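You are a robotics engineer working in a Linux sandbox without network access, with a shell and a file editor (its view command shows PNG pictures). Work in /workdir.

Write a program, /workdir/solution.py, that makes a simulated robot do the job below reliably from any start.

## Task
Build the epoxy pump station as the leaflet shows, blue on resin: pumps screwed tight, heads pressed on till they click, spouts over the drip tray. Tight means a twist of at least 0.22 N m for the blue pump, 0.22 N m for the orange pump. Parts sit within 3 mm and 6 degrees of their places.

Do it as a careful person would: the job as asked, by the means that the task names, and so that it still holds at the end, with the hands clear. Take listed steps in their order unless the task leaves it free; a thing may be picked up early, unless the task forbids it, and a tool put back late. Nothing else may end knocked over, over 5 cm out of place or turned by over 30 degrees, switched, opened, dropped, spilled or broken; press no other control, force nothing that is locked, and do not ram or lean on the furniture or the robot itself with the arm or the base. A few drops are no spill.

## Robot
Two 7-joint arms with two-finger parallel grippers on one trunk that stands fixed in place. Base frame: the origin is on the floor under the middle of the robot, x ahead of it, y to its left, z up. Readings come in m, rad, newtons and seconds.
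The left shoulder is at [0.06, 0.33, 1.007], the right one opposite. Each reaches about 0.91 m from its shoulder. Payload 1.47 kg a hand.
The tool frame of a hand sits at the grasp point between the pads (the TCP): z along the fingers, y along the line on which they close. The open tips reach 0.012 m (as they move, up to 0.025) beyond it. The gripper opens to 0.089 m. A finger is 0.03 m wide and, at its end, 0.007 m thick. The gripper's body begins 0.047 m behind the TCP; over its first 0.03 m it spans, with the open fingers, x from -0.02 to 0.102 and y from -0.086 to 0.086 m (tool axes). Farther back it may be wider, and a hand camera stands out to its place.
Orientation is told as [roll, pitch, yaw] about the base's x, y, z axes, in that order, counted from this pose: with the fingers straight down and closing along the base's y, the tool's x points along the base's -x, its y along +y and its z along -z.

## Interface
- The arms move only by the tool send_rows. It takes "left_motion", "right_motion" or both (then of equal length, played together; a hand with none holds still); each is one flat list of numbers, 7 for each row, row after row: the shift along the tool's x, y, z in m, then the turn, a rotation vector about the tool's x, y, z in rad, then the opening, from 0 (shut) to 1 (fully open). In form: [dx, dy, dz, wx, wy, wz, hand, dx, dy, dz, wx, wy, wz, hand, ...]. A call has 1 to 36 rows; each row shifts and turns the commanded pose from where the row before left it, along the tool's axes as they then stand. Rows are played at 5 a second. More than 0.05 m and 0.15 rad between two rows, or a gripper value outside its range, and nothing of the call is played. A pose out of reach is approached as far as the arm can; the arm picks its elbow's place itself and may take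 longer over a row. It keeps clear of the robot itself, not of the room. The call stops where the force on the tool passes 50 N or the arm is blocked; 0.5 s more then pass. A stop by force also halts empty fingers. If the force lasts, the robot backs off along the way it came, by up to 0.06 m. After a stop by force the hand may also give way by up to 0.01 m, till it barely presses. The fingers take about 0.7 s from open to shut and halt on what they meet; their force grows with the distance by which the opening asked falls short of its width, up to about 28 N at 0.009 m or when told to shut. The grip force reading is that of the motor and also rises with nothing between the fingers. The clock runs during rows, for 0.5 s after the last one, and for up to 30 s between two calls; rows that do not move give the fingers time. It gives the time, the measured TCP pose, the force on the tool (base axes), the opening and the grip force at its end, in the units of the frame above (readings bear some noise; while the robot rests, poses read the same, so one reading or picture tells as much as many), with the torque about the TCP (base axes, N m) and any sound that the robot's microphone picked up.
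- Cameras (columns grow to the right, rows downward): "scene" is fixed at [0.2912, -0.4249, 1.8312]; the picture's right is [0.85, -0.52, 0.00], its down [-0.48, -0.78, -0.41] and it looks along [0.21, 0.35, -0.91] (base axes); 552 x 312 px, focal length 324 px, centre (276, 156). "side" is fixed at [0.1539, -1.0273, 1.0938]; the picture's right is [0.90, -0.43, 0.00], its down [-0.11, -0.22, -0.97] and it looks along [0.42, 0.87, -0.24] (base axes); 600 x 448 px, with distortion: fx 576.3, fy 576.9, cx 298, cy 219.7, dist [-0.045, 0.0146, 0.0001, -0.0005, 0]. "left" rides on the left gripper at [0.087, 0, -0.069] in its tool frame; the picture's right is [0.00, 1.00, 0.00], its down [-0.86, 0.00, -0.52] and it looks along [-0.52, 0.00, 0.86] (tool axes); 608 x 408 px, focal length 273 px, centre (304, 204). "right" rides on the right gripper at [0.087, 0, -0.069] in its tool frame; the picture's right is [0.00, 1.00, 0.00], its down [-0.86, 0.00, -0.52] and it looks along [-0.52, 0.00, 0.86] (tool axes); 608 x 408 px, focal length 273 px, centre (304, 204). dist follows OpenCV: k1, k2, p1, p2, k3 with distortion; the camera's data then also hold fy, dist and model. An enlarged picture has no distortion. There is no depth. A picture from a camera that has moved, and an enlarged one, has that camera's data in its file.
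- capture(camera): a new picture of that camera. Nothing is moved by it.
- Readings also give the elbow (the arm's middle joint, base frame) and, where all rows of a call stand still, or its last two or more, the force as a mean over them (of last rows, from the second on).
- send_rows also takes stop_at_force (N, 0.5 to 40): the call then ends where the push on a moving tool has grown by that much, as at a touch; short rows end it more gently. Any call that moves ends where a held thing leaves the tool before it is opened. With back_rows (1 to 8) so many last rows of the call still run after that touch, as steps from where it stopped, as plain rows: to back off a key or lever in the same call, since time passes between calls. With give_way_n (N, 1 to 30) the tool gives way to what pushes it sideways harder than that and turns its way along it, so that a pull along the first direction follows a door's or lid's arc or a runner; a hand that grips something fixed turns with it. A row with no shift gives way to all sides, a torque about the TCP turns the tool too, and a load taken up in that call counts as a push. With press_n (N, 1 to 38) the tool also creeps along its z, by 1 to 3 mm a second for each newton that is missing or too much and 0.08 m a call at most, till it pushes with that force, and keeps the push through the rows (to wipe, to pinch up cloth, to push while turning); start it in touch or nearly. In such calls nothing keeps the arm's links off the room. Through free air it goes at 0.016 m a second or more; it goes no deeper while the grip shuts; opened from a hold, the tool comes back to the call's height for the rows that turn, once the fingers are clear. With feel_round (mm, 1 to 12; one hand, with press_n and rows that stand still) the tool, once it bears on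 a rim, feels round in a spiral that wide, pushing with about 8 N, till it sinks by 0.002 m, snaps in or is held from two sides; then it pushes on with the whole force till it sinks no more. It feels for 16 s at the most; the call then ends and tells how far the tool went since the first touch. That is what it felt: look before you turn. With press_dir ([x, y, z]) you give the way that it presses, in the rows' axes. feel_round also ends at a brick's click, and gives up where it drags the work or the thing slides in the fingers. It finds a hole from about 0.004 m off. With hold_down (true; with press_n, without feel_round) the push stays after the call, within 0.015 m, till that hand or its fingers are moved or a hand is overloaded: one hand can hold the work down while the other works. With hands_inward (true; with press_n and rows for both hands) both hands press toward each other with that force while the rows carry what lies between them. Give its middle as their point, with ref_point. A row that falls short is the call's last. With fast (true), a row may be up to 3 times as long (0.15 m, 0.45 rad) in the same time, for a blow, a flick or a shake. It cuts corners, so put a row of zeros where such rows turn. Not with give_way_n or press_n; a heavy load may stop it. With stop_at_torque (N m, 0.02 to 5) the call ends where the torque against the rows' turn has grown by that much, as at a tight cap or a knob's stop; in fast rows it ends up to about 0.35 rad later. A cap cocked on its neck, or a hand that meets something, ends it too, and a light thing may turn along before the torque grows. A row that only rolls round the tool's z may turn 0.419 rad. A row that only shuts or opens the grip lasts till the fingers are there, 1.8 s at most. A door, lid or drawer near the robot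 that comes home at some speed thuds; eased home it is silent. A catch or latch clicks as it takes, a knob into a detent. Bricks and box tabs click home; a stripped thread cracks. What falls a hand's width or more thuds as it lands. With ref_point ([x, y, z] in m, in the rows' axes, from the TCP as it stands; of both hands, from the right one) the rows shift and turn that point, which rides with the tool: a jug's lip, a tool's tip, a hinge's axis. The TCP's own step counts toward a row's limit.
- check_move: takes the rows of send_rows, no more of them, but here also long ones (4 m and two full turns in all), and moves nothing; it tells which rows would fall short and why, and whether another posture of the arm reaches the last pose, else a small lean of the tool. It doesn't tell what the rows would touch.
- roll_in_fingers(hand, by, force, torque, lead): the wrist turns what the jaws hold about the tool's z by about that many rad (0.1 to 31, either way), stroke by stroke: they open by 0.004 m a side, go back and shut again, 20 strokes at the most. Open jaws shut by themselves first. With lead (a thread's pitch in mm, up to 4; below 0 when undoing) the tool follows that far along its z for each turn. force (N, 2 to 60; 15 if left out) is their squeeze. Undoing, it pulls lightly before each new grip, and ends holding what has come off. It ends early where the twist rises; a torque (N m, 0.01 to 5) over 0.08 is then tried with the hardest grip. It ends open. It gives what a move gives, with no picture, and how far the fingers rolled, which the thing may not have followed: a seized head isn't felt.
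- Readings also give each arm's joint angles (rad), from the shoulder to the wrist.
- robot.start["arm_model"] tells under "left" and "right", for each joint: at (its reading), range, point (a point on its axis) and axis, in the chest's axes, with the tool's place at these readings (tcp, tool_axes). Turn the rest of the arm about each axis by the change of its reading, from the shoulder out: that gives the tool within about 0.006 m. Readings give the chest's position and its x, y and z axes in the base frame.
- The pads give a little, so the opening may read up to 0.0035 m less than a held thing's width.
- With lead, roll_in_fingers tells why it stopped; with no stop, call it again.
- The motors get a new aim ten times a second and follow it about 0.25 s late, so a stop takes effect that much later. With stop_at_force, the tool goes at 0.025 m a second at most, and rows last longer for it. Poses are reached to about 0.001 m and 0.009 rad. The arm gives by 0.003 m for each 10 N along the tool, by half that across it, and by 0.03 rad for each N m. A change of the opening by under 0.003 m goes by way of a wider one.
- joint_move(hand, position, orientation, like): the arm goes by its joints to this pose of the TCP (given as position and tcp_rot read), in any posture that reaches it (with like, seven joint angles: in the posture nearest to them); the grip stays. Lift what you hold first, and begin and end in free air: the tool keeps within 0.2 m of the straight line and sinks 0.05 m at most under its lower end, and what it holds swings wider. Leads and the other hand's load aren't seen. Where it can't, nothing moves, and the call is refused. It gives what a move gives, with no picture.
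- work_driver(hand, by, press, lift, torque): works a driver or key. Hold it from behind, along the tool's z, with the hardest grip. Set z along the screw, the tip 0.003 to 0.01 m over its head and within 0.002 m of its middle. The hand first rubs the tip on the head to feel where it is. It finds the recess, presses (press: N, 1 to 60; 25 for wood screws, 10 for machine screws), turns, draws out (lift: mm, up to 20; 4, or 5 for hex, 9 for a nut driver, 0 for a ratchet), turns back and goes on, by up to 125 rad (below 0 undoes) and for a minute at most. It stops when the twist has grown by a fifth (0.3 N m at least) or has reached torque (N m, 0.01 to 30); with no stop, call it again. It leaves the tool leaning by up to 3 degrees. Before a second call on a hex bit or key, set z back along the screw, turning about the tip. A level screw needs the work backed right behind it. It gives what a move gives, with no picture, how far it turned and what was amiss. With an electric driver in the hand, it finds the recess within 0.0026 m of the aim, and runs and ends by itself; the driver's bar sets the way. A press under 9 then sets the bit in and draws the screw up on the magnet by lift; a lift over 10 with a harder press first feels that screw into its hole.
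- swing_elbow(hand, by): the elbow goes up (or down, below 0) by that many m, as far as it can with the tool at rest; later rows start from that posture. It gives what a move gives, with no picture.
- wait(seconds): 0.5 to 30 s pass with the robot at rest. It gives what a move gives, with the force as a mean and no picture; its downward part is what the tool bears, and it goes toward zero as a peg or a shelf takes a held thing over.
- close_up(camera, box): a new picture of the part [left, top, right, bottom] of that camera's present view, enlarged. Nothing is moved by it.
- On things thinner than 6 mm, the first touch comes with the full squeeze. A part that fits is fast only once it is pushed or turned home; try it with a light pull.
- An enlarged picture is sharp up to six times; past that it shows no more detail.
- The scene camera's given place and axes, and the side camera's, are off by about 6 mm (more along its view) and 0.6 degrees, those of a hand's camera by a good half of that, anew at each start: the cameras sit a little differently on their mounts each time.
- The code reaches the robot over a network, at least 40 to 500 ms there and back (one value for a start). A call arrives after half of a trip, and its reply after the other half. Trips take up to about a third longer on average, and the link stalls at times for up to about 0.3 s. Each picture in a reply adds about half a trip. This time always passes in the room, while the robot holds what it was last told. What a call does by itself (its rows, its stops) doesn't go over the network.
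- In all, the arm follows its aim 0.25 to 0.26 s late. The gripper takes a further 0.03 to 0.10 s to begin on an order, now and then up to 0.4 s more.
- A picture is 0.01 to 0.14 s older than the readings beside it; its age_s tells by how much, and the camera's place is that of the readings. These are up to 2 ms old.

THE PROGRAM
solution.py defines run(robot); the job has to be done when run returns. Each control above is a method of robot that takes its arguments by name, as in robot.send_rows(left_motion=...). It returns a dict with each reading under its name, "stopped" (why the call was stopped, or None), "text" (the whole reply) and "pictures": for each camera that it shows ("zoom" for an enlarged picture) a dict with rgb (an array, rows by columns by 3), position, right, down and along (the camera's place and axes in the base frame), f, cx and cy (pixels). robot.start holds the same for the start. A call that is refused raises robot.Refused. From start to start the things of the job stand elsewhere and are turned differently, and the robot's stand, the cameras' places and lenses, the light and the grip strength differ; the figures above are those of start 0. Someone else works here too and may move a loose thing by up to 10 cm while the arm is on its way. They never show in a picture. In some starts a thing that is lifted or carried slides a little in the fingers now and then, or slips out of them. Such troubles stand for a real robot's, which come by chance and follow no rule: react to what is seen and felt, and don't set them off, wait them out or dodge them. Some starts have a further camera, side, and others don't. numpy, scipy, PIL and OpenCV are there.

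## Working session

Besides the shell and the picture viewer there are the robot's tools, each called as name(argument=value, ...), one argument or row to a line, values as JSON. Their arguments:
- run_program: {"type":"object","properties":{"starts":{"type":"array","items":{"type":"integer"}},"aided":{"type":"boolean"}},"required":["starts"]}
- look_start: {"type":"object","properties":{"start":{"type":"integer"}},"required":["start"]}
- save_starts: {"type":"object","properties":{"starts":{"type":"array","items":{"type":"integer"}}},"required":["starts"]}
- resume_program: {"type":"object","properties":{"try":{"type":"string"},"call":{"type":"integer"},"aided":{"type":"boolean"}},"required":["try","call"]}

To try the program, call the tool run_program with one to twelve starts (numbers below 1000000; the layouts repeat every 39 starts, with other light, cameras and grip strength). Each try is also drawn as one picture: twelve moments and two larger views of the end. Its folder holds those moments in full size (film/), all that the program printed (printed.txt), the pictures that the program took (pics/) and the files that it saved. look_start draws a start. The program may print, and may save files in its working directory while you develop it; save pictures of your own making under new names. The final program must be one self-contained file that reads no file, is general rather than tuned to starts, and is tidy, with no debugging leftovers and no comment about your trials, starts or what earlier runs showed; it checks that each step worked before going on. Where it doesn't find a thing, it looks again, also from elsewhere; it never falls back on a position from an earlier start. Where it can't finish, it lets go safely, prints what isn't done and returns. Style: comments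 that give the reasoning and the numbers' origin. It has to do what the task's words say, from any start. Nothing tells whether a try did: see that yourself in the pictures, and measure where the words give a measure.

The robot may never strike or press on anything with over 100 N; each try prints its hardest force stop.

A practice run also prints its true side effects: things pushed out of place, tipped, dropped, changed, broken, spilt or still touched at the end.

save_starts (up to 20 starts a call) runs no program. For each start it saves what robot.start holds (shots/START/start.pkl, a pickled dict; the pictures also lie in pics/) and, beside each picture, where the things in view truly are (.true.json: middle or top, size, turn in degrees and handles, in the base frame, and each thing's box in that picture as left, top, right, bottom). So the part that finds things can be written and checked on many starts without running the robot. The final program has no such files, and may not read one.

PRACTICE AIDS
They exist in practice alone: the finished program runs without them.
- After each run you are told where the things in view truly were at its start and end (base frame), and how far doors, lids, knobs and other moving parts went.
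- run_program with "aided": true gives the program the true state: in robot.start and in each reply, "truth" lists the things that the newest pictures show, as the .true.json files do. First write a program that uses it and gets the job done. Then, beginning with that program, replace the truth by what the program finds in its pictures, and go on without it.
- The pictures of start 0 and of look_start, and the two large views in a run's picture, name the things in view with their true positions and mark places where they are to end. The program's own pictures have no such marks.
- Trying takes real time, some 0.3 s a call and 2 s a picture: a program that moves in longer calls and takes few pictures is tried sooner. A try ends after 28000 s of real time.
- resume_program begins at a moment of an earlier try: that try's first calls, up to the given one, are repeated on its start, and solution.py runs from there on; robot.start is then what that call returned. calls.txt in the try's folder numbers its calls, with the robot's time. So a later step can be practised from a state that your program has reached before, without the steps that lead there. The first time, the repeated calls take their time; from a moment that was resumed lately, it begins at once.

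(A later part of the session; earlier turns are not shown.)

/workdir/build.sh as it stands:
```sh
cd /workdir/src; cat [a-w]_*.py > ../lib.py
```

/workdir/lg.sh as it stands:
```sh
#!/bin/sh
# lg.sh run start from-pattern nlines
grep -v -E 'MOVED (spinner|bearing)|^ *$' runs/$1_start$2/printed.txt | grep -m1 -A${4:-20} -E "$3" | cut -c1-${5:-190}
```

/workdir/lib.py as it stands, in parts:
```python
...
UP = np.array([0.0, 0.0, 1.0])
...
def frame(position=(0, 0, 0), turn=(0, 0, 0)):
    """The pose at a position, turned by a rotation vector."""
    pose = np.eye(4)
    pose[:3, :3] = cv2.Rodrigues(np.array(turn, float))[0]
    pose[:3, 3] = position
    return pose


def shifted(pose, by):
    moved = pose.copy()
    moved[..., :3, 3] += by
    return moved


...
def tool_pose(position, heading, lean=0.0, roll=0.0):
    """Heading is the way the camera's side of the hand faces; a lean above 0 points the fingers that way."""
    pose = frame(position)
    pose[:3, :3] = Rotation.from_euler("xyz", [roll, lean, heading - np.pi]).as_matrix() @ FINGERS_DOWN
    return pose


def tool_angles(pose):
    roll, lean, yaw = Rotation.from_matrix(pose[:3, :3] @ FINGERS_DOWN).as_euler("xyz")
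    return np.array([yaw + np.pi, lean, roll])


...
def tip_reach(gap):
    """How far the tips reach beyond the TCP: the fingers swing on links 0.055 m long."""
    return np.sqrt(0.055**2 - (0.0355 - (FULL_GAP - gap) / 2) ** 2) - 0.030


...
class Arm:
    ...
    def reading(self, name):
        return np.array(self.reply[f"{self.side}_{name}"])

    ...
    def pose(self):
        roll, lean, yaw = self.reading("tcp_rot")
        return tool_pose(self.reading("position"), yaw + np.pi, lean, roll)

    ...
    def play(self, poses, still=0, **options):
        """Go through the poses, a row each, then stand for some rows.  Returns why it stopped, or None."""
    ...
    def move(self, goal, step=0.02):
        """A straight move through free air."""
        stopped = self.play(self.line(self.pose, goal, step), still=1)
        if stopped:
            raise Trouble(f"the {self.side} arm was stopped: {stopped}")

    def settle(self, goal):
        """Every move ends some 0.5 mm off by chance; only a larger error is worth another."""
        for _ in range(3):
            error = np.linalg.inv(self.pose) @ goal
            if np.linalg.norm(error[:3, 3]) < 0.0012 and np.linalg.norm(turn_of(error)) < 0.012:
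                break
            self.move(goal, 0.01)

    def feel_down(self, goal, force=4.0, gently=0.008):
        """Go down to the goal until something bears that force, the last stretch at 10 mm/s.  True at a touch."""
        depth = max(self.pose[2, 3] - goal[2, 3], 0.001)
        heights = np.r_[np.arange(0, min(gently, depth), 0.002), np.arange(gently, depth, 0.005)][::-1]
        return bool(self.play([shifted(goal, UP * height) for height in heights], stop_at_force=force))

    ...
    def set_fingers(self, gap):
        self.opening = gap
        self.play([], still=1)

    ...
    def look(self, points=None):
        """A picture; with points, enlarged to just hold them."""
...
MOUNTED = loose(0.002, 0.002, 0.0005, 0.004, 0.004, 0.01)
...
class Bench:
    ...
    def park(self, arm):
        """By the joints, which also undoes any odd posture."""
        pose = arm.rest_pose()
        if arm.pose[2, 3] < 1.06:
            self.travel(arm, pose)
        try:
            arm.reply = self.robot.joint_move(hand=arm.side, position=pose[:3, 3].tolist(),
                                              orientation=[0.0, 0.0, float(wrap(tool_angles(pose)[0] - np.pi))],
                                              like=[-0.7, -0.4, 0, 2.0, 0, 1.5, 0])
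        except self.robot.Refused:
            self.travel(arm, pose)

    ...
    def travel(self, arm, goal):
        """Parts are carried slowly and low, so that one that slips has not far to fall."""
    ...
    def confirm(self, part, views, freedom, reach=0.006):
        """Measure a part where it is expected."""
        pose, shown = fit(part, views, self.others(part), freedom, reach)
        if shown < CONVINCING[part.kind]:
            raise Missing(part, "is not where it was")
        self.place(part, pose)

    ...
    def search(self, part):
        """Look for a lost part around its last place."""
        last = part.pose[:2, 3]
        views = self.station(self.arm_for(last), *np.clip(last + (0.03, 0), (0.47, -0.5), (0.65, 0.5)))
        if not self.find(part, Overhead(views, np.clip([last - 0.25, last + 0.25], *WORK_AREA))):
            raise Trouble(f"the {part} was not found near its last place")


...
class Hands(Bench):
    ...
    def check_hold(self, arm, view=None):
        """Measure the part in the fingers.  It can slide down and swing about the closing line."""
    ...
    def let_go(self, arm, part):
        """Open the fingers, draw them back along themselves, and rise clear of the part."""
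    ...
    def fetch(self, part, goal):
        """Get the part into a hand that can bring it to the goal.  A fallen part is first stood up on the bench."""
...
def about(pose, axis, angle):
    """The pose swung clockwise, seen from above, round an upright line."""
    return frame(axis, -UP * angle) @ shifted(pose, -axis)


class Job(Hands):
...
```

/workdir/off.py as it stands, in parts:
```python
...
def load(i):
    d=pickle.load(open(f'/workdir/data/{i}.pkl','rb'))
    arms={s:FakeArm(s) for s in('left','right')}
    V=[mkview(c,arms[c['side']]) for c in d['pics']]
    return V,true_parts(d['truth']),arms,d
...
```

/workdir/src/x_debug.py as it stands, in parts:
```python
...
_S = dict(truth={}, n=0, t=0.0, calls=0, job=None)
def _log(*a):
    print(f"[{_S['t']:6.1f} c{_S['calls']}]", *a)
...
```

```bash
cd /workdir && cat mont.py | head -20; python - <<'E'
import cv2,glob,numpy as np
rows=[]
for s,fs in ((39,(65,66,68,70)),(44,(73,74,76,78)),(49,(75,76,78,80))):
    rows.append(np.hstack([cv2.resize(cv2.imread(glob.glob(f'runs/022_start{s}/f{f:03d}_*')[0]),(480,322)) for f in fs]))
cv2.imwrite('tmp/m.png',np.vstack(rows))
E
```

```text
import sys, pickle, numpy as np
from PIL import Image, ImageDraw
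def mont(ims, cols, out, scale=1.0, labels=None):
    ims=[Image.fromarray(i) if isinstance(i,np.ndarray) else i for i in ims]
    w=int(max(i.width for i in ims)*scale); h=int(max(i.height for i in ims)*scale)
    rows=(len(ims)+cols-1)//cols
    M=Image.new('RGB',(w*cols,h*rows))
    for k,i in enumerate(ims):
        j=i.convert('RGB').resize((int(i.width*scale),int(i.height*scale)),Image.LANCZOS)
        if labels: ImageDraw.Draw(j).text((3,3),str(labels[k]),fill=(255,255,0))
        M.paste(j,((k%cols)*w,(k//cols)*h))
    M.save(out)
if __name__=='__main__':
    out=sys.argv[1]; cols=int(sys.argv[2]); sc=float(sys.argv[3]); fs=sys.argv[4:]
    mont([Image.open(f) for f in fs],cols,out,sc,[f.split('/')[-1] for f in fs])
```

View /workdir/tmp/m.png

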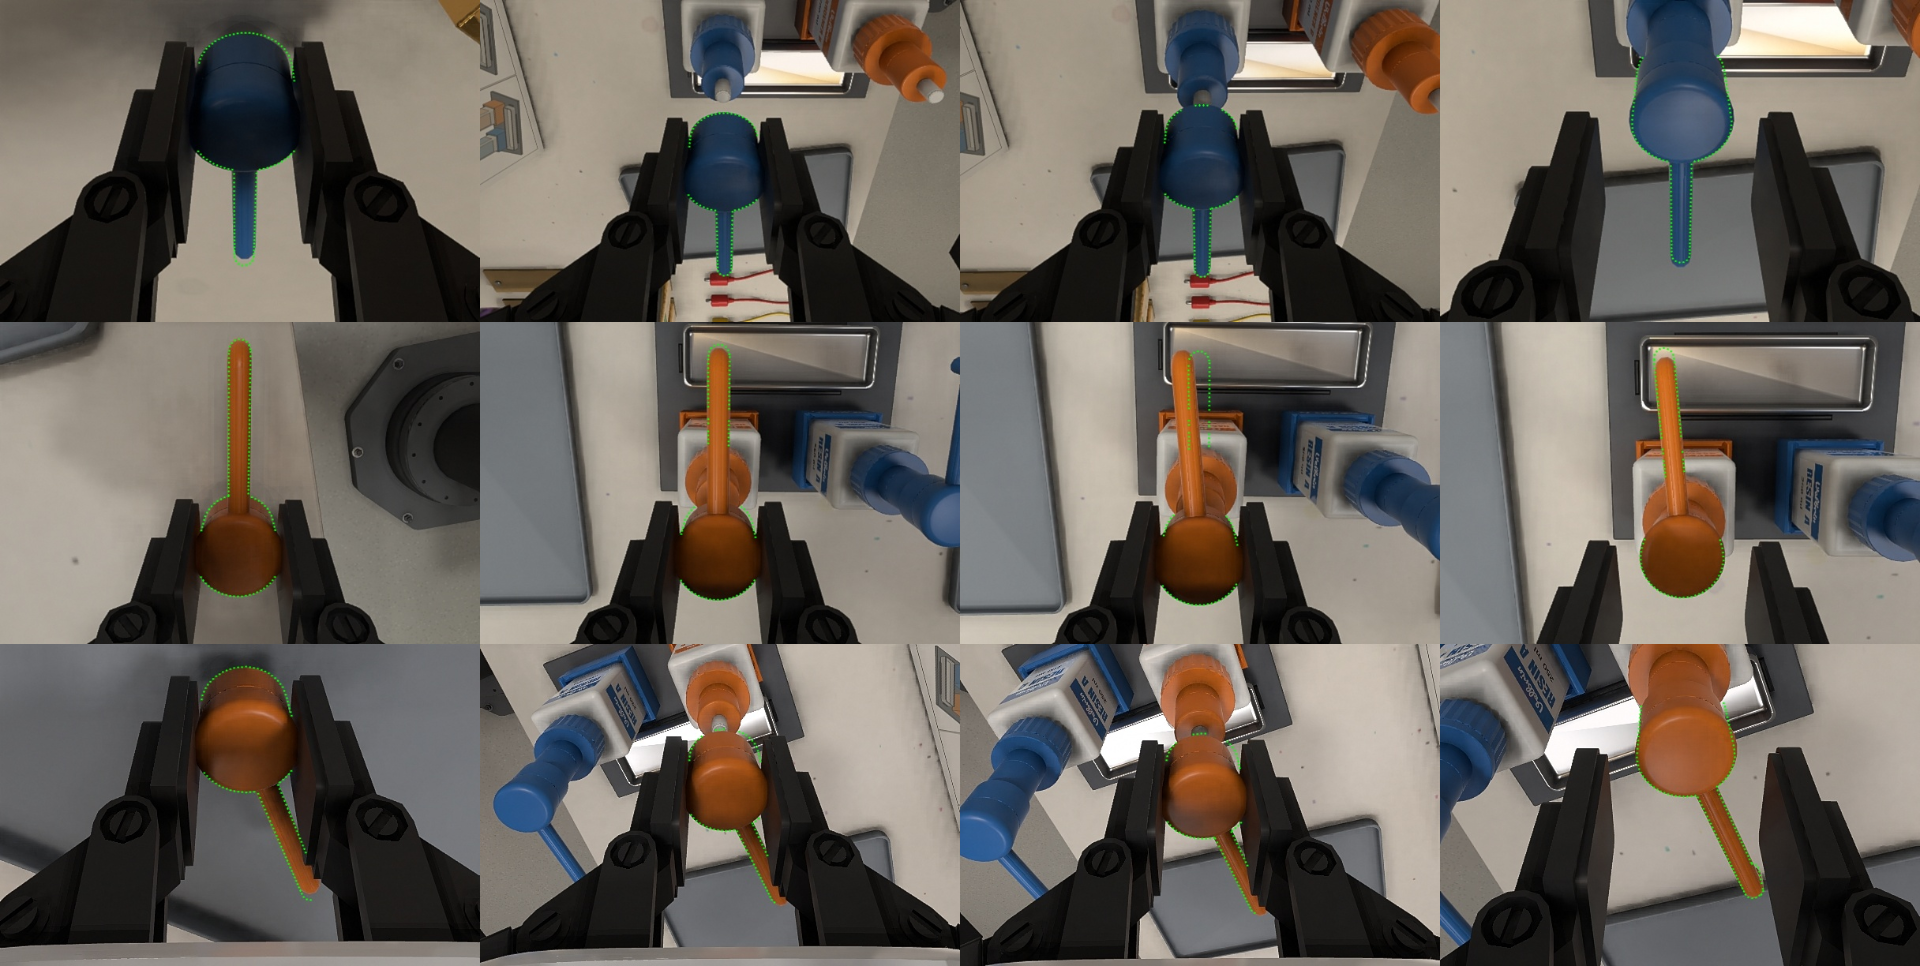

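```bash
cd /workdir && ./lg.sh 022 40 'MOUNT tray' 22; grep 'seated tray' runs/022_start40/printed.txt; echo; ./lg.sh 022 46 'MOUNT tray' 34 170; python - <<'E'
import re,glob
for f in sorted(glob.glob('runs/022*/printed.txt')):
    out=[]
    for l in open(f):
        m=re.search(r'hold (.*?) f(\d+) shown ([\d.]+) moved \[(.*?)\] gap ([\d.]+) err \[(.*?)\] yaw (\S+) tilt ([\d.]+)/(\d+)',l)
        if m:
            import numpy as np
            mv=np.array(m[4].split(),float); er=np.array(m[6].split(),float)
            if np.linalg.norm(mv)>1.6 or np.linalg.norm(er)>2.4 or float(m[3])<0.4 or abs(float(m[8])-float(m[9]))>2.5: out.append(f"{m[1]} f{m[2]} sh{m[3]} mv{mv} er{er} y{m[7]} t{m[8]}/{m[9]}")
    print(f[9:16],len(out)); print('\n'.join('    '+o for o in out[:7]))
E
```

```text
[ 137.4 c60] MOUNT tray
[ 137.4 c60] PLAN tray fallen 0 cost 2.8 right w 0.05 tool [510.3 -68.7 767.1] angles [84.3  0.1 -0.1] slack 0.111 goal [ 640.  -181.4  749. ] 0 cpu 0.4
[ 181.1 c65]   confirm tray f1 shown 0.80 moved [ 0.4  0.3 -2.4] err [ 0.7  0.6 -2.8] yaw 0.3 tilt 0.1/0 
[ 183.9 c67]   confirm tray f2 shown 0.82 moved [-0.1  0.1  0.2] err [ 0.6  0.7 -2.7] yaw 0.3 tilt 0.1/0 
[ 189.6 c71]   hold tray f3 shown 0.70 moved [0.3 0.  0.8] gap 0.0498 err [ 0.2  0.4 -1.2] yaw 0.3 tilt 0.8/0
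[ 193.1 c72]     send_rows {} stopped: stopped in row 9 (right hand): the held thing left the tool; the commanded pose is now the []
[ 193.1 c72]   travel right the tray left the fingers err [ 25.  -23.3  12.6] [-4.2  0.  57.9] elbow [ 270.9 -326.7 1215.9] q [-0.1  0.6  0.5  1.8 -0.3  0.8 -1.2] slack 0.116
[ 193.1 c72]   insert the tray left the fingers force [ 1.8 -1.6  0.1]
[ 193.1 c72]   mounted tray the tray left the fingers err [-46.8  44.4  18.8] yaw -6.7 tilt 0.8/0
Looking again: the tray left the fingers.
[ 193.1 c72] SEARCH tray
[ 225.3 c87]   examine tray True 8 [(array([ 557.7, -112.6,  739.3]), 0), (array([ 557.4, -110.5,  747.9]), 0), (array([ 639.4, -180.5,  737.4]), 0), (array([ 643. , -205.3,  738.3]), 0)] sh
[ 225.3 c87]   found tray None err [ 1.   0.  -2.1] yaw 0.2 tilt 3.9/0
[ 225.3 c87] MOUNT tray
[ 225.3 c87] PLAN tray fallen 0 cost 6.2 left w 0.05 tool [555.5 -81.5 773.1] angles [-90.   16.8  -4. ] slack 0.087 goal [ 640.  -181.4  749. ] 0 cpu 1.9
[ 245.2 c92]   confirm tray f4 shown 0.78 moved [ 0.4 -0.8 -0.7] err [ 1.  -0.7 -2.8] yaw 0.1 tilt 6.9/0 
[ 247.9 c94]   confirm tray f5 shown 0.82 moved [0.6 0.6 1.2] err [ 1.2 -0.1 -1.6] yaw 0.1 tilt 9.7/0 
[ 254.6 c99]   hold tray f6 shown 0.81 moved [-0.3  0.   0.5] gap 0.0505 err [ 1.1  0.6 -1.6] yaw -0.2 tilt 9.7/0
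[ 257.9 c101]   hold tray f7 shown 0.82 moved [-0.3 -0.   0. ] gap 0.0505 err [ 0.3  0.4 -0.7] yaw -0.1 tilt 11.5/2
[ 257.9 c101]   confirm stand f8 shown 0.95 moved [ 0.1 -0.8  0. ] err [ 0.6 -0.1  0.5] yaw -0.4 tilt 0.0/0 
[ 260.2 c103]   hold tray f9 shown 0.81 moved [-0.   0.   0.4] gap 0.0505 err [ 0.6  0.9 -1. ] yaw 0.4 tilt 11.6/2
[ 260.2 c103]   confirm stand f10 shown 0.87 moved [0.2 0.1 0. ] err [0.9 0.  0.5] yaw -0.5 tilt 0.0/0 
[ 264.3 c105]   insert None force [0.  1.8 0.9]
[ 267.0 c108]   seated tray True [ 1.5 -2.5  3.4]
[ 860.1 c387]   seated tray False [ 1.3 -4.   8.6]

[ 142.1 c61] MOUNT tray
[ 142.1 c61] PLAN tray fallen 0 cost 2.9 right w 0.05 tool [377.9 202.9 771.2] angles [79.9  0.2  0.8] slack 0.098 goal [ 525.9 -137.9  749. ] 0 cpu 0.4
[ 186.8 c66]   confirm tray f1 shown 0.78 moved [-0.1 -0.3 -2. ] err [-1.  -0.3 -2.4] yaw 0.0 tilt 0.8/0 
[ 190.9 c69]   confirm tray f2 shown 0.80 moved [-0.1  0.   0.5] err [-1.1 -0.3 -2. ] yaw 0.1 tilt 0.8/0 
[ 196.5 c73]   hold tray f3 shown 0.74 moved [-0.3 -0.1  1.4] gap 0.0501 err [-0.3  0.1 -0.5] yaw 0.1 tilt 1.1/0
[ 202.6 c75]   hold tray f4 shown 0.41 moved [-0.5 -0.1  1.8] gap 0.0501 err [ 0.2 -0.6  0.4] yaw -0.1 tilt 0.0/1
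[ 202.6 c75]   confirm stand f5 shown 0.82 moved [-0.   0.4  0. ] err [-1.  -0.1  0.5] yaw -0.2 tilt 0.0/0 
[ 206.7 c78]   hold tray f6 shown 0.62 moved [ 0.2  0.1 -0.3] gap 0.0501 err [-0.5 -0.   1.1] yaw -0.1 tilt 0.2/1
[ 206.7 c78]   confirm stand f7 shown 0.85 moved [0.3 0.  0. ] err [-0.7 -0.   0.5] yaw -0.2 tilt 0.0/0 
[ 210.7 c80]     send_rows {'stop_at_force': 8} stopped: stopped in row 6 (right hand): the force on the tool changed by as much as was asked; the  []
[ 217.7 c81]     send_rows {'press_n': 10, 'feel_round': 4} stopped: stopped in row 2 (right hand): it sank and bears again, or is held from two sides; the com []
[ 219.1 c82]     send_rows {'stop_at_force': 8} stopped: stopped in row 3 (right hand): the force on the tool changed by as much as was asked; the  []
[ 237.8 c84]     send_rows {'stop_at_force': 8} stopped: stopped in row 2 (right hand): the force on the tool changed by as much as was asked; the  []
[ 239.5 c86]   hold tray f8 shown 0.56 moved [ 0.1  0.3 -0.7] gap 0.0501 err [-0.4  0.   1. ] yaw 0.4 tilt 0.3/1
[ 239.5 c86]   confirm stand f9 shown 0.87 moved [-0.9 -1.4  0. ] err [-0.7  0.6  0.5] yaw -0.3 tilt 0.0/0 
[ 241.5 c88]   hold tray f10 shown 0.67 moved [-0.   0.1  0.9] gap 0.0501 err [-0.   0.3  1.6] yaw -0.1 tilt 0.7/1
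[ 241.5 c88]   confirm stand f11 shown 0.87 moved [0.2 0.  0. ] err [-0.5  0.6  0.5] yaw -0.1 tilt 0.0/0 
[ 245.9 c90]     send_rows {'stop_at_force': 8} stopped: stopped in row 6 (right hand): the force on the tool changed by as much as was asked; the  []
[ 264.8 c92]     send_rows {'stop_at_force': 8} stopped: stopped in row 3 (right hand): the force on the tool changed by as much as was asked; the  []
[ 283.5 c94]     send_rows {'stop_at_force': 8} stopped: stopped in row 2 (right hand): the force on the tool changed by as much as was asked; the  []
[ 285.1 c96]   hold tray f12 shown 0.63 moved [0.2 0.3 0.5] gap 0.0501 err [-0.1  0.7  1.9] yaw 0.0 tilt 0.6/0
[ 285.1 c96]   confirm stand f13 shown 0.89 moved [-1.7 -0.8  0. ] err [-1.2  0.8  0.5] yaw -0.6 tilt 0.0/0 
[ 287.4 c98]   hold tray f14 shown 0.71 moved [-0.1 -0.2 -0.4] gap 0.0501 err [-0.2  0.5  1.6] yaw 0.1 tilt 1.1/1
[ 287.4 c98]   confirm stand f15 shown 0.85 moved [0.3 0.4 0. ] err [-0.8  1.1  0.5] yaw -0.4 tilt 0.0/0 
[ 291.8 c100]     send_rows {'stop_at_force': 8} stopped: stopped in row 6 (right hand): the force on the tool changed by as much as was asked; the  []
[ 310.7 c102]     send_rows {'stop_at_force': 8} stopped: stopped in row 3 (right hand): the force on the tool changed by as much as was asked; the  []
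[ 329.5 c104]     send_rows {'stop_at_force': 8} stopped: stopped in row 3 (right hand): the force on the tool changed by as much as was asked; the  []
[ 331.1 c105]   insert the tray does not go in force [ 0.   0.2 -1.1]
[ 331.1 c105]   mounted tray the tray does not go in err [-0.3  0.7  2.2] yaw -0.3 tilt 0.5/1
Taking stock again: the tray does not go in.
[ 336.6 c107]   hold tray f16 shown 0.77 moved [ 0.4 -0.1 -0.5] gap 0.0499 err [0.2 0.7 1.1] yaw -0.1 tilt 1.1/1
[ 339.9 c108]     send_rows {'stop_at_force': 3} stopped: stopped in row 9 (right hand): the force on the tool changed by as much as was asked; the  []
[ 400.1 c152] STOCK None [array([-2. ,  0.8, -7.2,  2.7, -7.6,  5.6]), array([-1.1, -2.5, -3.8, -3. , -0.1,  2.7])]
[ 400.1 c152]     stand err [-0.4  0.2  0.5] yaw 0.2 tilt 0.0/0
[ 400.1 c152]     tray err [-0.4 -0.3 -0.6] yaw 0.0 tilt 1.7/0
start39 5
    tray f4 sh0.55 mv[ 0.1  0.2 -1.9] er[-0.1 -0.2 -3.9] y0.1 t1.0/1
    tray f6 sh0.57 mv[0.4 0.9 3.4] er[ 0.   0.8 -1. ] y-0.3 t0.5/2
    blue pump f44 sh0.20 mv[-1.2  1.2 -1.2] er[-1.8 -0.2 -1.1] y0.0 t1.2/0
    blue head f66 sh0.29 mv[-0.9  1.7 -1.4] er[-0.1  4.1 -3.8] y-0.3 t1.5/1
    blue head f68 sh0.79 mv[-0.1  0.1  0.3] er[-0.1  4.1 -3.4] y0.2 t0.3/1
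start40 7
    tray f6 sh0.81 mv[-0.3  0.   0.5] er[ 1.1  0.6 -1.6] y-0.2 t9.7/0
    tray f7 sh0.82 mv[-0.3 -0.   0. ] er[ 0.3  0.4 -0.7] y-0.1 t11.5/2
    tray f9 sh0.81 mv[-0.   0.   0.4] er[ 0.6  0.9 -1. ] y0.4 t11.6/2
    orange bottle f23 sh0.94 mv[-0.4  2.6 -3.6] er[ 0.4  0.2 -0.3] y-0.4 t1.9/2
    orange tube f39 sh0.84 mv[ 0.3 -0.3 -1.9] er[-0.1  0.1 -0.9] y0.0 t0.0/0
    blue head f69 sh0.79 mv[-0.2 -0.4 -1.9] er[-1.3  0.5 -3. ] y-0.4 t0.6/1
    blue head f71 sh0.77 mv[-0.1 -0.1 -0.2] er[-1.4 -0.5 -3.1] y0.2 t0.3/1
start41 0

start42 7
    tray f3 sh0.39 mv[-1.  -0.2  1.5] er[-1.4 -0.3 -0.8] y-0.3 t1.5/0
    tray f4 sh0.61 mv[ 0.1  0.  -1.7] er[ 0.   1.2 -2.2] y-0.2 t1.2/1
    blue tube f28 sh0.76 mv[-0.   0.1 -0.1] er[-2.  -0.2 -1.6] y0.0 t0.4/0
    blue tube f30 sh0.84 mv[-0.5 -0.1 -0.3] er[-1.6 -0.5 -1.8] y0.0 t0.2/0
    blue head f65 sh0.76 mv[-0.1  0.2  0.5] er[-2.2 -2.2 -2. ] y-1.0 t0.1/2
    blue head f66 sh0.71 mv[-0.2  0.1  0.4] er[-0.8 -2.7 -1.8] y-0.5 t0.3/2
    blue head f68 sh0.73 mv[ 0.   0.  -0.1] er[-0.7 -2.8 -2. ] y-0.5 t0.3/2
start43 4
    tray f3 sh0.57 mv[-1.3  1.2 -2.5] er[-0.9 -0.4 -3.6] y0.4 t1.3/0
    tray f4 sh0.88 mv[-0.2 -0.9  0.9] er[-1.9 -0.2 -2.2] y0.4 t11.2/11
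    tray f6 sh0.86 mv[0.  0.1 0.7] er[-1.8  0.3 -1.8] y0.4 t11.3/11
    blue head f66 sh0.21 mv[-1.5  0.3 -1.6] er[-1.6  0.8 -0.2] y0.3 t1.2/0
start44 7
    tray f3 sh0.69 mv[-0.6  0.4  0.1] er[-0.9  1.1 -2.5] y-0.3 t0.5/0
    tray f4 sh0.73 mv[-0.3 -0.4  1.2] er[-1.   1.5 -1.7] y0.2 t0.7/0
    blue pump f44 sh0.16 mv[-0.1  1.2 -3.4] er[ 0.7  2.1 -0.1] y0.0 t1.1/1
    blue head f66 sh0.23 mv[-0.1  0.6  1.3] er[0.9 1.4 0.6] y0.4 t0.6/1
    blue head f68 sh0.20 mv[-0.1  0.1 -0.7] er[0.8 1.  1. ] y-0.0 t0.3/1
    orange head f74 sh0.70 mv[-0.1  0.3 -1.2] er[0.6 0.3 1.4] y0.1 t0.2/6
    orange head f76 sh0.25 mv[-2.3  0.4 -0.5] er[ 0. -2. -2.] y-5.2 t2.7/7
start45 4
    blue head f68 sh0.73 mv[-0.  -0.1 -0.1] er[-0.5 -0.5 -0.7] y0.2 t0.2/3
    orange head f73 sh0.49 mv[-0.2 -0.2  0.4] er[ 1.1 -1.8 -3.5] y3.2 t6.6/0
    orange head f74 sh0.71 mv[0.3 0.1 0.7] er[-0.3 -1.9 -3.1] y3.3 t1.0/6
    orange head f76 sh0.74 mv[-0.  -0.1 -0.5] er[-0.  -1.4 -3.2] y3.4 t0.1/7
start46 4
    tray f4 sh0.41 mv[-0.5 -0.1  1.8] er[ 0.2 -0.6  0.4] y-0.1 t0.0/1
    tray f20 sh0.46 mv[-0.9  0.2  1.7] er[ 0.4  1.2 -0.3] y0.2 t0.4/2
    blue tube f44 sh0.79 mv[ 0.1 -0.1 -1.9] er[-1.7  0.2  0.3] y0.0 t0.3/0
    orange tube f52 sh0.84 mv[-0.4 -0.1 -2. ] er[-1.4  0.3 -0.5] y0.0 t0.4/0
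start47 9
    tray f3 sh0.77 mv[-1.4  0.7  1. ] er[-1.2  0.7 -0.9] y0.1 t1.6/0
    tray f4 sh0.73 mv[-0.6  1.6 -5. ] er[-1.3  1.  -0.3] y0.5 t6.1/6
    blue bottle f12 sh0.56 mv[ 0.4  0.2 -1.6] er[-0.9  0.9  2.7] y0.1 t0.6/0
    blue bottle f14 sh0.80 mv[-0.8 -0.2 -2.6] er[-0.3  0.3 -0.3] y0.1 t0.6/0
    blue tube f28 sh0.81 mv[-0.3  0.1 -0.3] er[-1.9  0.9 -2.1] y0.0 t0.2/0
    blue tube f30 sh0.82 mv[-0.   0.1  0.1] er[-1.3  1.  -1.8] y0.0 t0.2/0
    orange pump f55 sh0.22 mv[-0.9  1.2  0. ] er[ 0.1  0.7 -0.1] y0.0 t0.6/1
start48 0

start49 4
    tray f3 sh0.67 mv[-0.2  0.6  1.5] er[-0.1  0.8 -1.7] y-0.1 t0.9/0
    blue head f68 sh0.77 mv[ 0.2 -0.   0.2] er[ 0.  -2.  -1.4] y0.5 t0.3/1
    orange head f76 sh0.34 mv[1.  1.4 1.4] er[-0.2 -0.2 -2. ] y-1.5 t6.2/4
    orange head f78 sh0.68 mv[-0.2  0.1  0.4] er[-0.  -0.6 -2.1] y-1.4 t0.4/6
start50 2
    tray f4 sh0.70 mv[-0.6  0.2 -0.2] er[-1.7 -0.6 -1.9] y0.4 t5.6/5
    tray f6 sh0.78 mv[-0.1 -0.4  0.5] er[-1.8 -1.9 -1.1] y-0.0 t5.4/5
```

```bash
cd /workdir && head -8 runs/022_start48/calls.txt | cut -c1-330; python - <<'E'
import pickle,glob,numpy as np
for i in range(19):
    for f in glob.glob(f'shots/{i}/start.pkl'):
        s=pickle.load(open(f,'rb'))
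        print(i,*[(np.round(s[k+'_position'],2).tolist(),np.round(s[k+'_joint angles'],1).tolist()) for k in ('left','right')])
E
```

```text
1 7.4 s send_rows
2 8.6 s joint_move
3 10.8 s send_rows
4 11.5 s joint_move
5 12.4 s send_rows
6 13.2 s joint_move
7 14.2 s send_rows
8 15.0 s joint_move
0 ([0.44, 0.16, 1.07], [0.7, -0.2, -0.2, 2.0, -0.1, 1.4, -2.7]) ([0.34, -0.61, 1.09], [-0.9, -0.3, 0.1, 2.0, 0.0, 1.5, 2.3])
1 ([0.46, 0.07, 1.05], [0.5, -0.0, 0.1, 1.8, 0.0, 1.3, -2.6]) ([0.31, -0.64, 1.05], [-0.5, -0.3, -0.3, 2.1, -0.1, 1.3, 2.3])
2 ([0.5, 0.1, 1.03], [0.1, 0.1, 0.4, 1.8, -0.0, 1.3, -2.6]) ([0.3, -0.65, 1.05], [-0.9, -0.3, -0.0, 2.1, -0.0, 1.3, 2.2])
3 ([0.45, 0.1, 1.03], [0.5, -0.1, 0.1, 1.9, 0.0, 1.3, -2.6]) ([0.38, -0.26, 1.08], [1.3, -0.8, -0.7, 2.2, -0.5, 1.6, -2.4])
4 ([0.4, 0.23, 1.08], [0.6, -0.4, -0.3, 2.1, -0.1, 1.4, -2.7]) ([0.43, -0.16, 1.04], [1.4, -0.4, -0.9, 2.1, -0.3, 1.3, -2.4])
5 ([0.43, 0.17, 1.02], [0.7, -0.3, -0.3, 2.2, -0.1, 1.3, -2.7]) ([0.45, -0.26, 0.99], [1.5, -0.7, -1.1, 2.2, -0.6, 1.4, -2.4])
6 ([0.4, 0.24, 1.09], [1.1, -0.5, -0.6, 2.1, -0.3, 1.5, -2.6]) ([0.45, -0.1, 1.04], [0.5, -0.1, 0.0, 1.9, 0.0, 1.3, -2.6])
7 ([0.49, 0.22, 1.0], [1.7, -0.4, -1.2, 2.0, -0.4, 1.3, -2.5]) ([0.6, -0.28, 0.99], [-1.0, 0.7, 1.4, 1.6, -0.7, 1.4, -2.6])
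8 ([0.46, 0.02, 1.06], [0.4, 0.1, 0.2, 1.6, -0.0, 1.4, -2.5]) ([0.41, -0.34, 1.02], [-1.1, -0.7, 0.8, 2.3, 0.5, 1.4, 2.7])
9 ([0.45, 0.09, 1.0], [0.5, -0.0, 0.1, 2.0, 0.0, 1.2, -2.6]) ([0.46, -0.37, 1.04], [-1.1, -0.4, 0.8, 2.1, 0.3, 1.4, 2.8])
10 ([0.46, 0.08, 1.02], [0.5, -0.0, 0.1, 1.9, 0.0, 1.3, -2.6]) ([0.38, -0.26, 1.09], [1.3, -0.8, -0.7, 2.1, -0.5, 1.6, -2.4])
11 ([0.43, 0.17, 1.06], [0.7, -0.3, -0.2, 2.0, -0.1, 1.4, -2.7]) ([0.41, -0.21, 1.08], [1.4, -0.6, -0.8, 2.1, -0.4, 1.5, -2.4])
12 ([0.43, 0.16, 1.02], [0.7, -0.2, -0.2, 2.1, -0.1, 1.3, -2.7]) ([0.35, -0.6, 1.01], [-0.7, -0.3, -0.1, 2.2, -0.0, 1.2, 2.4])
13 ([0.45, 0.12, 1.06], [0.7, -0.1, -0.2, 1.9, -0.0, 1.3, -2.6]) ([0.49, -0.26, 1.01], [1.3, -0.3, -1.0, 2.1, -0.2, 1.2, -2.8])
14 ([0.41, 0.22, 1.03], [0.7, -0.4, -0.3, 2.2, -0.1, 1.3, -2.7]) ([0.48, -0.21, 0.99], [1.3, -0.2, -1.0, 2.1, -0.2, 1.2, -2.7])
15 ([0.43, 0.17, 1.03], [0.7, -0.3, -0.2, 2.1, -0.1, 1.3, -2.7]) ([0.42, -0.19, 1.03], [1.4, -0.5, -0.8, 2.2, -0.4, 1.4, -2.4])
16 ([0.36, 0.16, 1.09], [1.1, -0.5, -0.4, 2.1, -0.2, 1.5, -2.4]) ([0.44, -0.14, 1.06], [1.5, -0.3, -0.9, 2.0, -0.3, 1.4, -2.5])
17 ([0.55, 0.2, 0.98], [2.2, -0.6, -1.6, 1.8, -0.6, 1.4, -2.4]) ([0.43, -0.18, 1.0], [1.4, -0.4, -0.9, 2.2, -0.4, 1.2, -2.4])
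18 ([0.39, 0.03, 1.09], [0.6, -0.1, 0.1, 1.8, 0.0, 1.5, -2.4]) ([0.37, -0.28, 1.09], [1.3, -0.8, -0.7, 2.2, -0.5, 1.7, -2.4])
```

```bash
cd /workdir && cat tmp/e3.py; python - <<'E'
s=open('src/g_cell.py').read()
s=s.replace("""        if arm.pose[2, 3] < 1.06:
            self.travel(arm, pose)
""","""        if arm.pose[2, 3] < 1.06 and arm is self.busy:
            self.travel(arm, pose)
        elif arm.pose[2, 3] < 1.06:  # as it was found, its last joint may be near either end stop
            arm.move(shifted(arm.pose, UP * (1.07 - arm.pose[2, 3])))
""")
open('src/g_cell.py','w').write(s)
E
cat > tmp/e4.py <<'E'

def _tr(self, tag, arm):
    arm.play([], still=2)
    arm.look()
    h, p = _S['truth']['blue pump head'], _S['truth']['blue pump']
    _log('EXP', tag, 'tcp z %.1f' % (arm.pose[2, 3] * 1000), 'F', arm.reading('wrist_force'), 'T', arm.reading('wrist_torque') * 100, 'gap %.1f' % (arm.gap * 1000), 'head', h['centre'], h['yaw'], h.get('tilt'), h.get('foot_top_z'), 'pump', p['centre'], p['yaw'])
_put = Job.put
def _exp_put(self, part):
    if part.kind != 'head': return _put(self, part)
    var = int(os.getcwd().split('start')[-1].split('/')[0]) // 39 % 4 if 'start' in os.getcwd() else 0
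    _log('EXP variant', var, os.getcwd())
    arm = self.fetch(part, self.seat(part))
    seat = self.seat(part)
    tool = lambda h, tilt=0: shifted(seat @ frame(UP * 0.005) @ frame(turn=(tilt, 0, 0)) @ frame(-UP * 0.005) @ np.linalg.inv(arm.hold), UP * h)
    self.travel(arm, tool(0.04))
    for h in (0.023, 0.015):
        view = arm.look(np.vstack([self.pumps['blue'].placed, part.placed]))
        self.check_hold(arm, view); self.confirm(self.pumps['blue'], [view], MOUNTED); seat = self.seat(part)
        arm.settle(tool(h, 0.09 * (var % 2)))
    _tr(self, 'above', arm)
    tilt = 0.09 * (var % 2)
    for h in np.arange(0.011, -0.0125, -0.001):
        arm.play([tool(h, tilt)], still=2)
        _tr(self, 'h %.0f' % (h * 1000), arm)
        if arm.snaps or (var >= 2 and abs(arm.reading('wrist_force')[2]) > 5.5): break
    grasp = arm.pose
    self.let_go(arm, part); _tr(self, 'released', arm)
    part.pose = seat
    self.robot.wait(seconds=3); _tr(self, 'waited', arm)
    self.robot.close_up(camera='scene', box=[180, 60, 380, 220])
    top = shifted(arm.pose, UP * 0.01); top[:2, 3] = seat[:2, 3]
    top = tool_pose(top[:3, 3], tool_angles(arm.pose)[0])
    arm.move(top); arm.set_fingers(0)
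    z = seat[2, 3] + 0.0233 + tip_reach(0)
    arm.feel_down(shifted(top, UP * (z - 0.008 - top[2, 3])), 20, 0.025); _tr(self, 'pressed on top', arm)
    arm.move(top); arm.set_fingers(0.042); _tr(self, 'after press', arm)
    g = seat @ self.carry.grasp
    arm.move(shifted(g, UP * 0.03)); arm.settle(g); arm.set_fingers(0); _tr(self, 'regripped', arm)
    for k in range(5):
        arm.play([about(arm.pose, seat[:3, 3], 0.035)], still=2); _tr(self, 'turned cw %d' % k, arm)
    for k in range(7):
        arm.play([about(arm.pose, seat[:3, 3], -0.035)], still=2); _tr(self, 'turned ccw %d' % k, arm)
    for k in range(4):
        arm.play([shifted(arm.pose, UP * 0.0015)], still=2); _tr(self, 'pull %d' % k, arm)
    self.let_go(arm, part); _tr(self, 'end', arm)
    raise SystemExit
Job.put = _exp_put
_run2 = run
def run(robot):
    try: _run2(robot)
    except SystemExit: print(' ' * 2600)
E
sh build.sh; cat lib.py src/x_debug.py src/y_fast.py tmp/e3.py tmp/e4.py > solution.py; ls runs/022_start39 | head -3; grep -h -i "cwd\|runs/" runs/021*/printed.txt | head -2
```

```text
Job.steps = lambda s: [s.bottles['blue'], s.tubes['blue'], s.pumps['blue'], s.heads['blue']]
calls.txt
f001_confirm_tray.jpg
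f002_confirm_tray.jpg
```

```bash
cd /workdir && sed -i "s|    var = int(os.getcwd.*|    var = {531: 0, 567: 2, 517: 3, 557: 1}.get(round(_S['truth']['pump stand']['centre'][0] * 1000), 1)|" tmp/e4.py && cat lib.py src/x_debug.py src/y_fast.py tmp/e3.py tmp/e4.py > solution.py && python -c "import solution"
```

```text
(no output)
```

run_program(
  starts=[0,2,3,9],
  aided=true,
)

```text
start 0: the program ran to its end; ended at 498 s after 280 calls; force stops 0; side effects: none; picture: runs/023_start0/film.png
truly, at the start (base frame, m): pump stand middle [0.531, -0.013, 0.761], turned 179.0 degrees; steel drip tray middle [0.474, 0.241, 0.752], turned -83.0 degrees; resin dispenser bottle middle [0.547, 0.298, 0.805], turned 82.0 degrees; dip tube middle [0.634, -0.35, 0.807], turned -90.0 degrees; hardener dispenser bottle middle [0.708, 0.043, 0.801], turned 55.0 degrees; dip tube middle [0.704, -0.351, 0.807], turned -90.0 degrees; blue pump middle [0.542, -0.154, 0.771], turned -57.0 degrees; blue pump head middle [0.615, -0.534, 0.752], turned -54.0 degrees; orange pump middle [0.646, -0.257, 0.775], turned 73.0 degrees; orange pump head middle [0.525, -0.256, 0.756], turned 175.0 degrees; bottle tray middle [0.558, 0.252, 0.746], turned -83.0 degrees; red lead middle [0.486, 0.453, 0.743]; red plug middle [0.59, 0.42, 0.747], turned -90.0 degrees
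truly, at the end (base frame, m): pump stand middle [0.531, -0.013, 0.761], turned 179.0 degrees; steel drip tray middle [0.474, 0.241, 0.752], turned -83.0 degrees; resin dispenser bottle middle [0.58, -0.048, 0.81], turned 90.0 degrees; dip tube middle [0.58, -0.049, 0.825], turned -62.0 degrees; hardener dispenser bottle middle [0.708, 0.043, 0.801], turned 55.0 degrees; dip tube middle [0.704, -0.351, 0.807], turned -90.0 degrees; blue pump middle [0.58, -0.048, 0.889], turned 70.0 degrees; blue pump head middle [0.579, -0.023, 0.921], turned -177.0 degrees; orange pump middle [0.646, -0.257, 0.775], turned 73.0 degrees; orange pump head middle [0.525, -0.256, 0.756], turned 175.0 degrees; pump station leaflet middle [0.877, -0.074, 0.873], turned -94.0 degrees; pump tray middle [0.604, -0.3, 0.76], turned -90.0 degrees; bottle tray middle [0.558, 0.252, 0.746], turned -83.0 degrees; yellow lead middle [0.486, 0.601, 0.743]; red lead middle [0.486, 0.453, 0.743]

start 2: the program ran to its end; ended at 439 s after 276 calls; force stops 0; side effects: none; picture: runs/023_start2/film.png
truly, at the start (base frame, m): pump stand middle [0.567, -0.073, 0.761], turned -96.0 degrees; steel drip tray middle [0.394, 0.245, 0.752], turned -81.0 degrees; resin dispenser bottle middle [0.358, 0.037, 0.801], turned 41.0 degrees; dip tube middle [0.515, -0.36, 0.807], turned -90.0 degrees; hardener dispenser bottle middle [0.536, 0.236, 0.805], turned 115.0 degrees; dip tube middle [0.585, -0.36, 0.807], turned -90.0 degrees; blue pump middle [0.444, -0.274, 0.775], turned 81.0 degrees; blue pump head middle [0.331, -0.148, 0.752], turned -163.0 degrees; orange pump middle [0.654, -0.374, 0.771], turned -136.0 degrees; orange pump head middle [0.409, -0.08, 0.752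], turned -143.0 degrees; bottle tray middle [0.477, 0.259, 0.746], turned -81.0 degrees; pump station leaflet middle [0.785, -0.053, 0.873], turned -89.0 degrees; spinner motor middle [0.605, -0.671, 0.788], turned -90.0 degrees; red plug middle [0.49, 0.42, 0.747], turned -90.0 degrees; thumb nut middle [0.6, -0.495, 0.75], turned -90.0 degrees
truly, at the end (base frame, m): pump stand middle [0.567, -0.073, 0.761], turned -96.0 degrees; steel drip tray middle [0.394, 0.245, 0.752], turned -81.0 degrees; resin dispenser bottle middle [0.607, -0.027, 0.81], turned 84.0 degrees; dip tube middle [0.515, -0.36, 0.807], turned -90.0 degrees; hardener dispenser bottle middle [0.536, 0.236, 0.805], turned 115.0 degrees; dip tube middle [0.608, -0.027, 0.825], turned -65.0 degrees; blue pump middle [0.607, -0.027, 0.889], turned 36.0 degrees; blue pump head middle [0.582, -0.026, 0.921], turned -93.0 degrees; orange pump middle [0.654, -0.374, 0.771], turned -136.0 degrees; orange pump head middle [0.409, -0.08, 0.752], turned -143.0 degrees; pump station leaflet middle [0.785, -0.053, 0.873], turned -89.0 degrees; pump tray middle [0.485, -0.31, 0.76], turned -90.0 degrees; bottle tray middle [0.477, 0.259, 0.746], turned -81.0 degrees

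start 3: the program ran to its end; ended at 502 s after 262 calls; force stops 0; side effects: none; picture: runs/023_start3/film.png
truly, at the start (base frame, m): pump stand middle [0.517, -0.089, 0.761], turned 4.0 degrees; steel drip tray middle [0.45, 0.196, 0.752], turned -71.0 degrees; resin dispenser bottle middle [0.398, 0.066, 0.801], turned -74.0 degrees; dip tube middle [0.565, -0.36, 0.807], turned -90.0 degrees; hardener dispenser bottle middle [0.613, 0.239, 0.805], turned 123.0 degrees; dip tube middle [0.635, -0.36, 0.807], turned -90.0 degrees; blue pump middle [0.723, -0.377, 0.771], turned -58.0 degrees; blue pump head middle [0.414, -0.353, 0.757], turned -35.0 degrees; orange pump middle [0.68, -0.144, 0.771], turned 27.0 degrees; orange pump head middle [0.544, -0.465, 0.752], turned 96.0 degrees; bottle tray middle [0.531, 0.223, 0.746], turned -71.0 degrees; pump tray middle [0.535, -0.31, 0.76], turned -90.0 degrees; red plug middle [0.54, 0.42, 0.747], turned -90.0 degrees
truly, at the end (base frame, m): pump stand middle [0.517, -0.089, 0.761], turned 4.0 degrees; steel drip tray middle [0.45, 0.196, 0.752], turned -71.0 degrees; resin dispenser bottle middle [0.464, -0.057, 0.81], turned -86.0 degrees; dip tube middle [0.465, -0.057, 0.825], turned -57.0 degrees; hardener dispenser bottle middle [0.613, 0.239, 0.805], turned 123.0 degrees; dip tube middle [0.635, -0.36, 0.807], turned -90.0 degrees; blue pump middle [0.464, -0.057, 0.889], turned -29.0 degrees; blue pump head middle [0.468, -0.082, 0.921], turned 7.0 degrees; orange pump middle [0.68, -0.144, 0.771], turned 27.0 degrees; orange pump head middle [0.544, -0.465, 0.752], turned 96.0 degrees; pump tray middle [0.535, -0.31, 0.76], turned -90.0 degrees; bottle tray middle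 [0.531, 0.223, 0.746], turned -71.0 degrees; yellow lead middle [0.436, 0.601, 0.743]; pump station leaflet middle [0.84, -0.054, 0.873], turned -90.0 degrees; red lead middle [0.436, 0.453, 0.743]; yellow plug middle [0.54, 0.568, 0.747], turned -90.0 degrees

start 9: the program ran to its end; ended at 414 s after 282 calls; force stops 0; side effects: none; picture: runs/023_start9/film.png
truly, at the start (base frame, m): pump stand middle [0.557, -0.104, 0.761], turned -95.0 degrees; steel drip tray middle [0.557, 0.154, 0.752], turned 0.0 degrees; resin dispenser bottle middle [0.418, -0.111, 0.801], turned 75.0 degrees; dip tube middle [0.582, -0.389, 0.807], turned -89.0 degrees; hardener dispenser bottle middle [0.548, 0.251, 0.805], turned -112.0 degrees; dip tube middle [0.652, -0.389, 0.807], turned -89.0 degrees; blue pump middle [0.691, -0.152, 0.771], turned 0.0 degrees; blue pump head middle [0.362, -0.207, 0.752], turned -12.0 degrees; orange pump middle [0.512, -0.407, 0.775], turned -169.0 degrees; orange pump head middle [0.53, -0.573, 0.752], turned 86.0 degrees; bottle tray middle [0.556, 0.208, 0.746], turned -80.0 degrees; pump tray middle [0.552, -0.34, 0.76], turned -89.0 degrees; red plug middle [0.54, 0.37, 0.747], turned -90.0 degrees; thumb nut middle [0.65, -0.545, 0.75], turned -90.0 degrees; red lead middle [0.436, 0.403, 0.743]; thumb nut middle [0.71, -0.545, 0.75], turned -90.0 degrees
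truly, at the end (base frame, m): pump stand middle [0.557, -0.104, 0.761], turned -95.0 degrees; steel drip tray middle [0.557, 0.154, 0.752], turned 0.0 degrees; resin dispenser bottle middle [0.596, -0.057, 0.81], turned -5.0 degrees; dip tube middle [0.597, -0.057, 0.825], turned -65.0 degrees; hardener dispenser bottle middle [0.548, 0.251, 0.805], turned -112.0 degrees; dip tube middle [0.652, -0.389, 0.807], turned -89.0 degrees; blue pump middle [0.596, -0.057, 0.889], turned -30.0 degrees; blue pump head middle [0.571, -0.057, 0.92], turned -92.0 degrees; orange pump middle [0.512, -0.407, 0.775], turned -169.0 degrees; orange pump head middle [0.53, -0.573, 0.752], turned 86.0 degrees; pump station leaflet middle [0.841, -0.109, 0.873], turned -91.0 degrees; bottle tray middle [0.556, 0.208, 0.746], turned -80.0 degrees; pump tray middle [0.552, -0.34, 0.76], turned -89.0 degrees; red lead middle [0.436, 0.403, 0.743]
```

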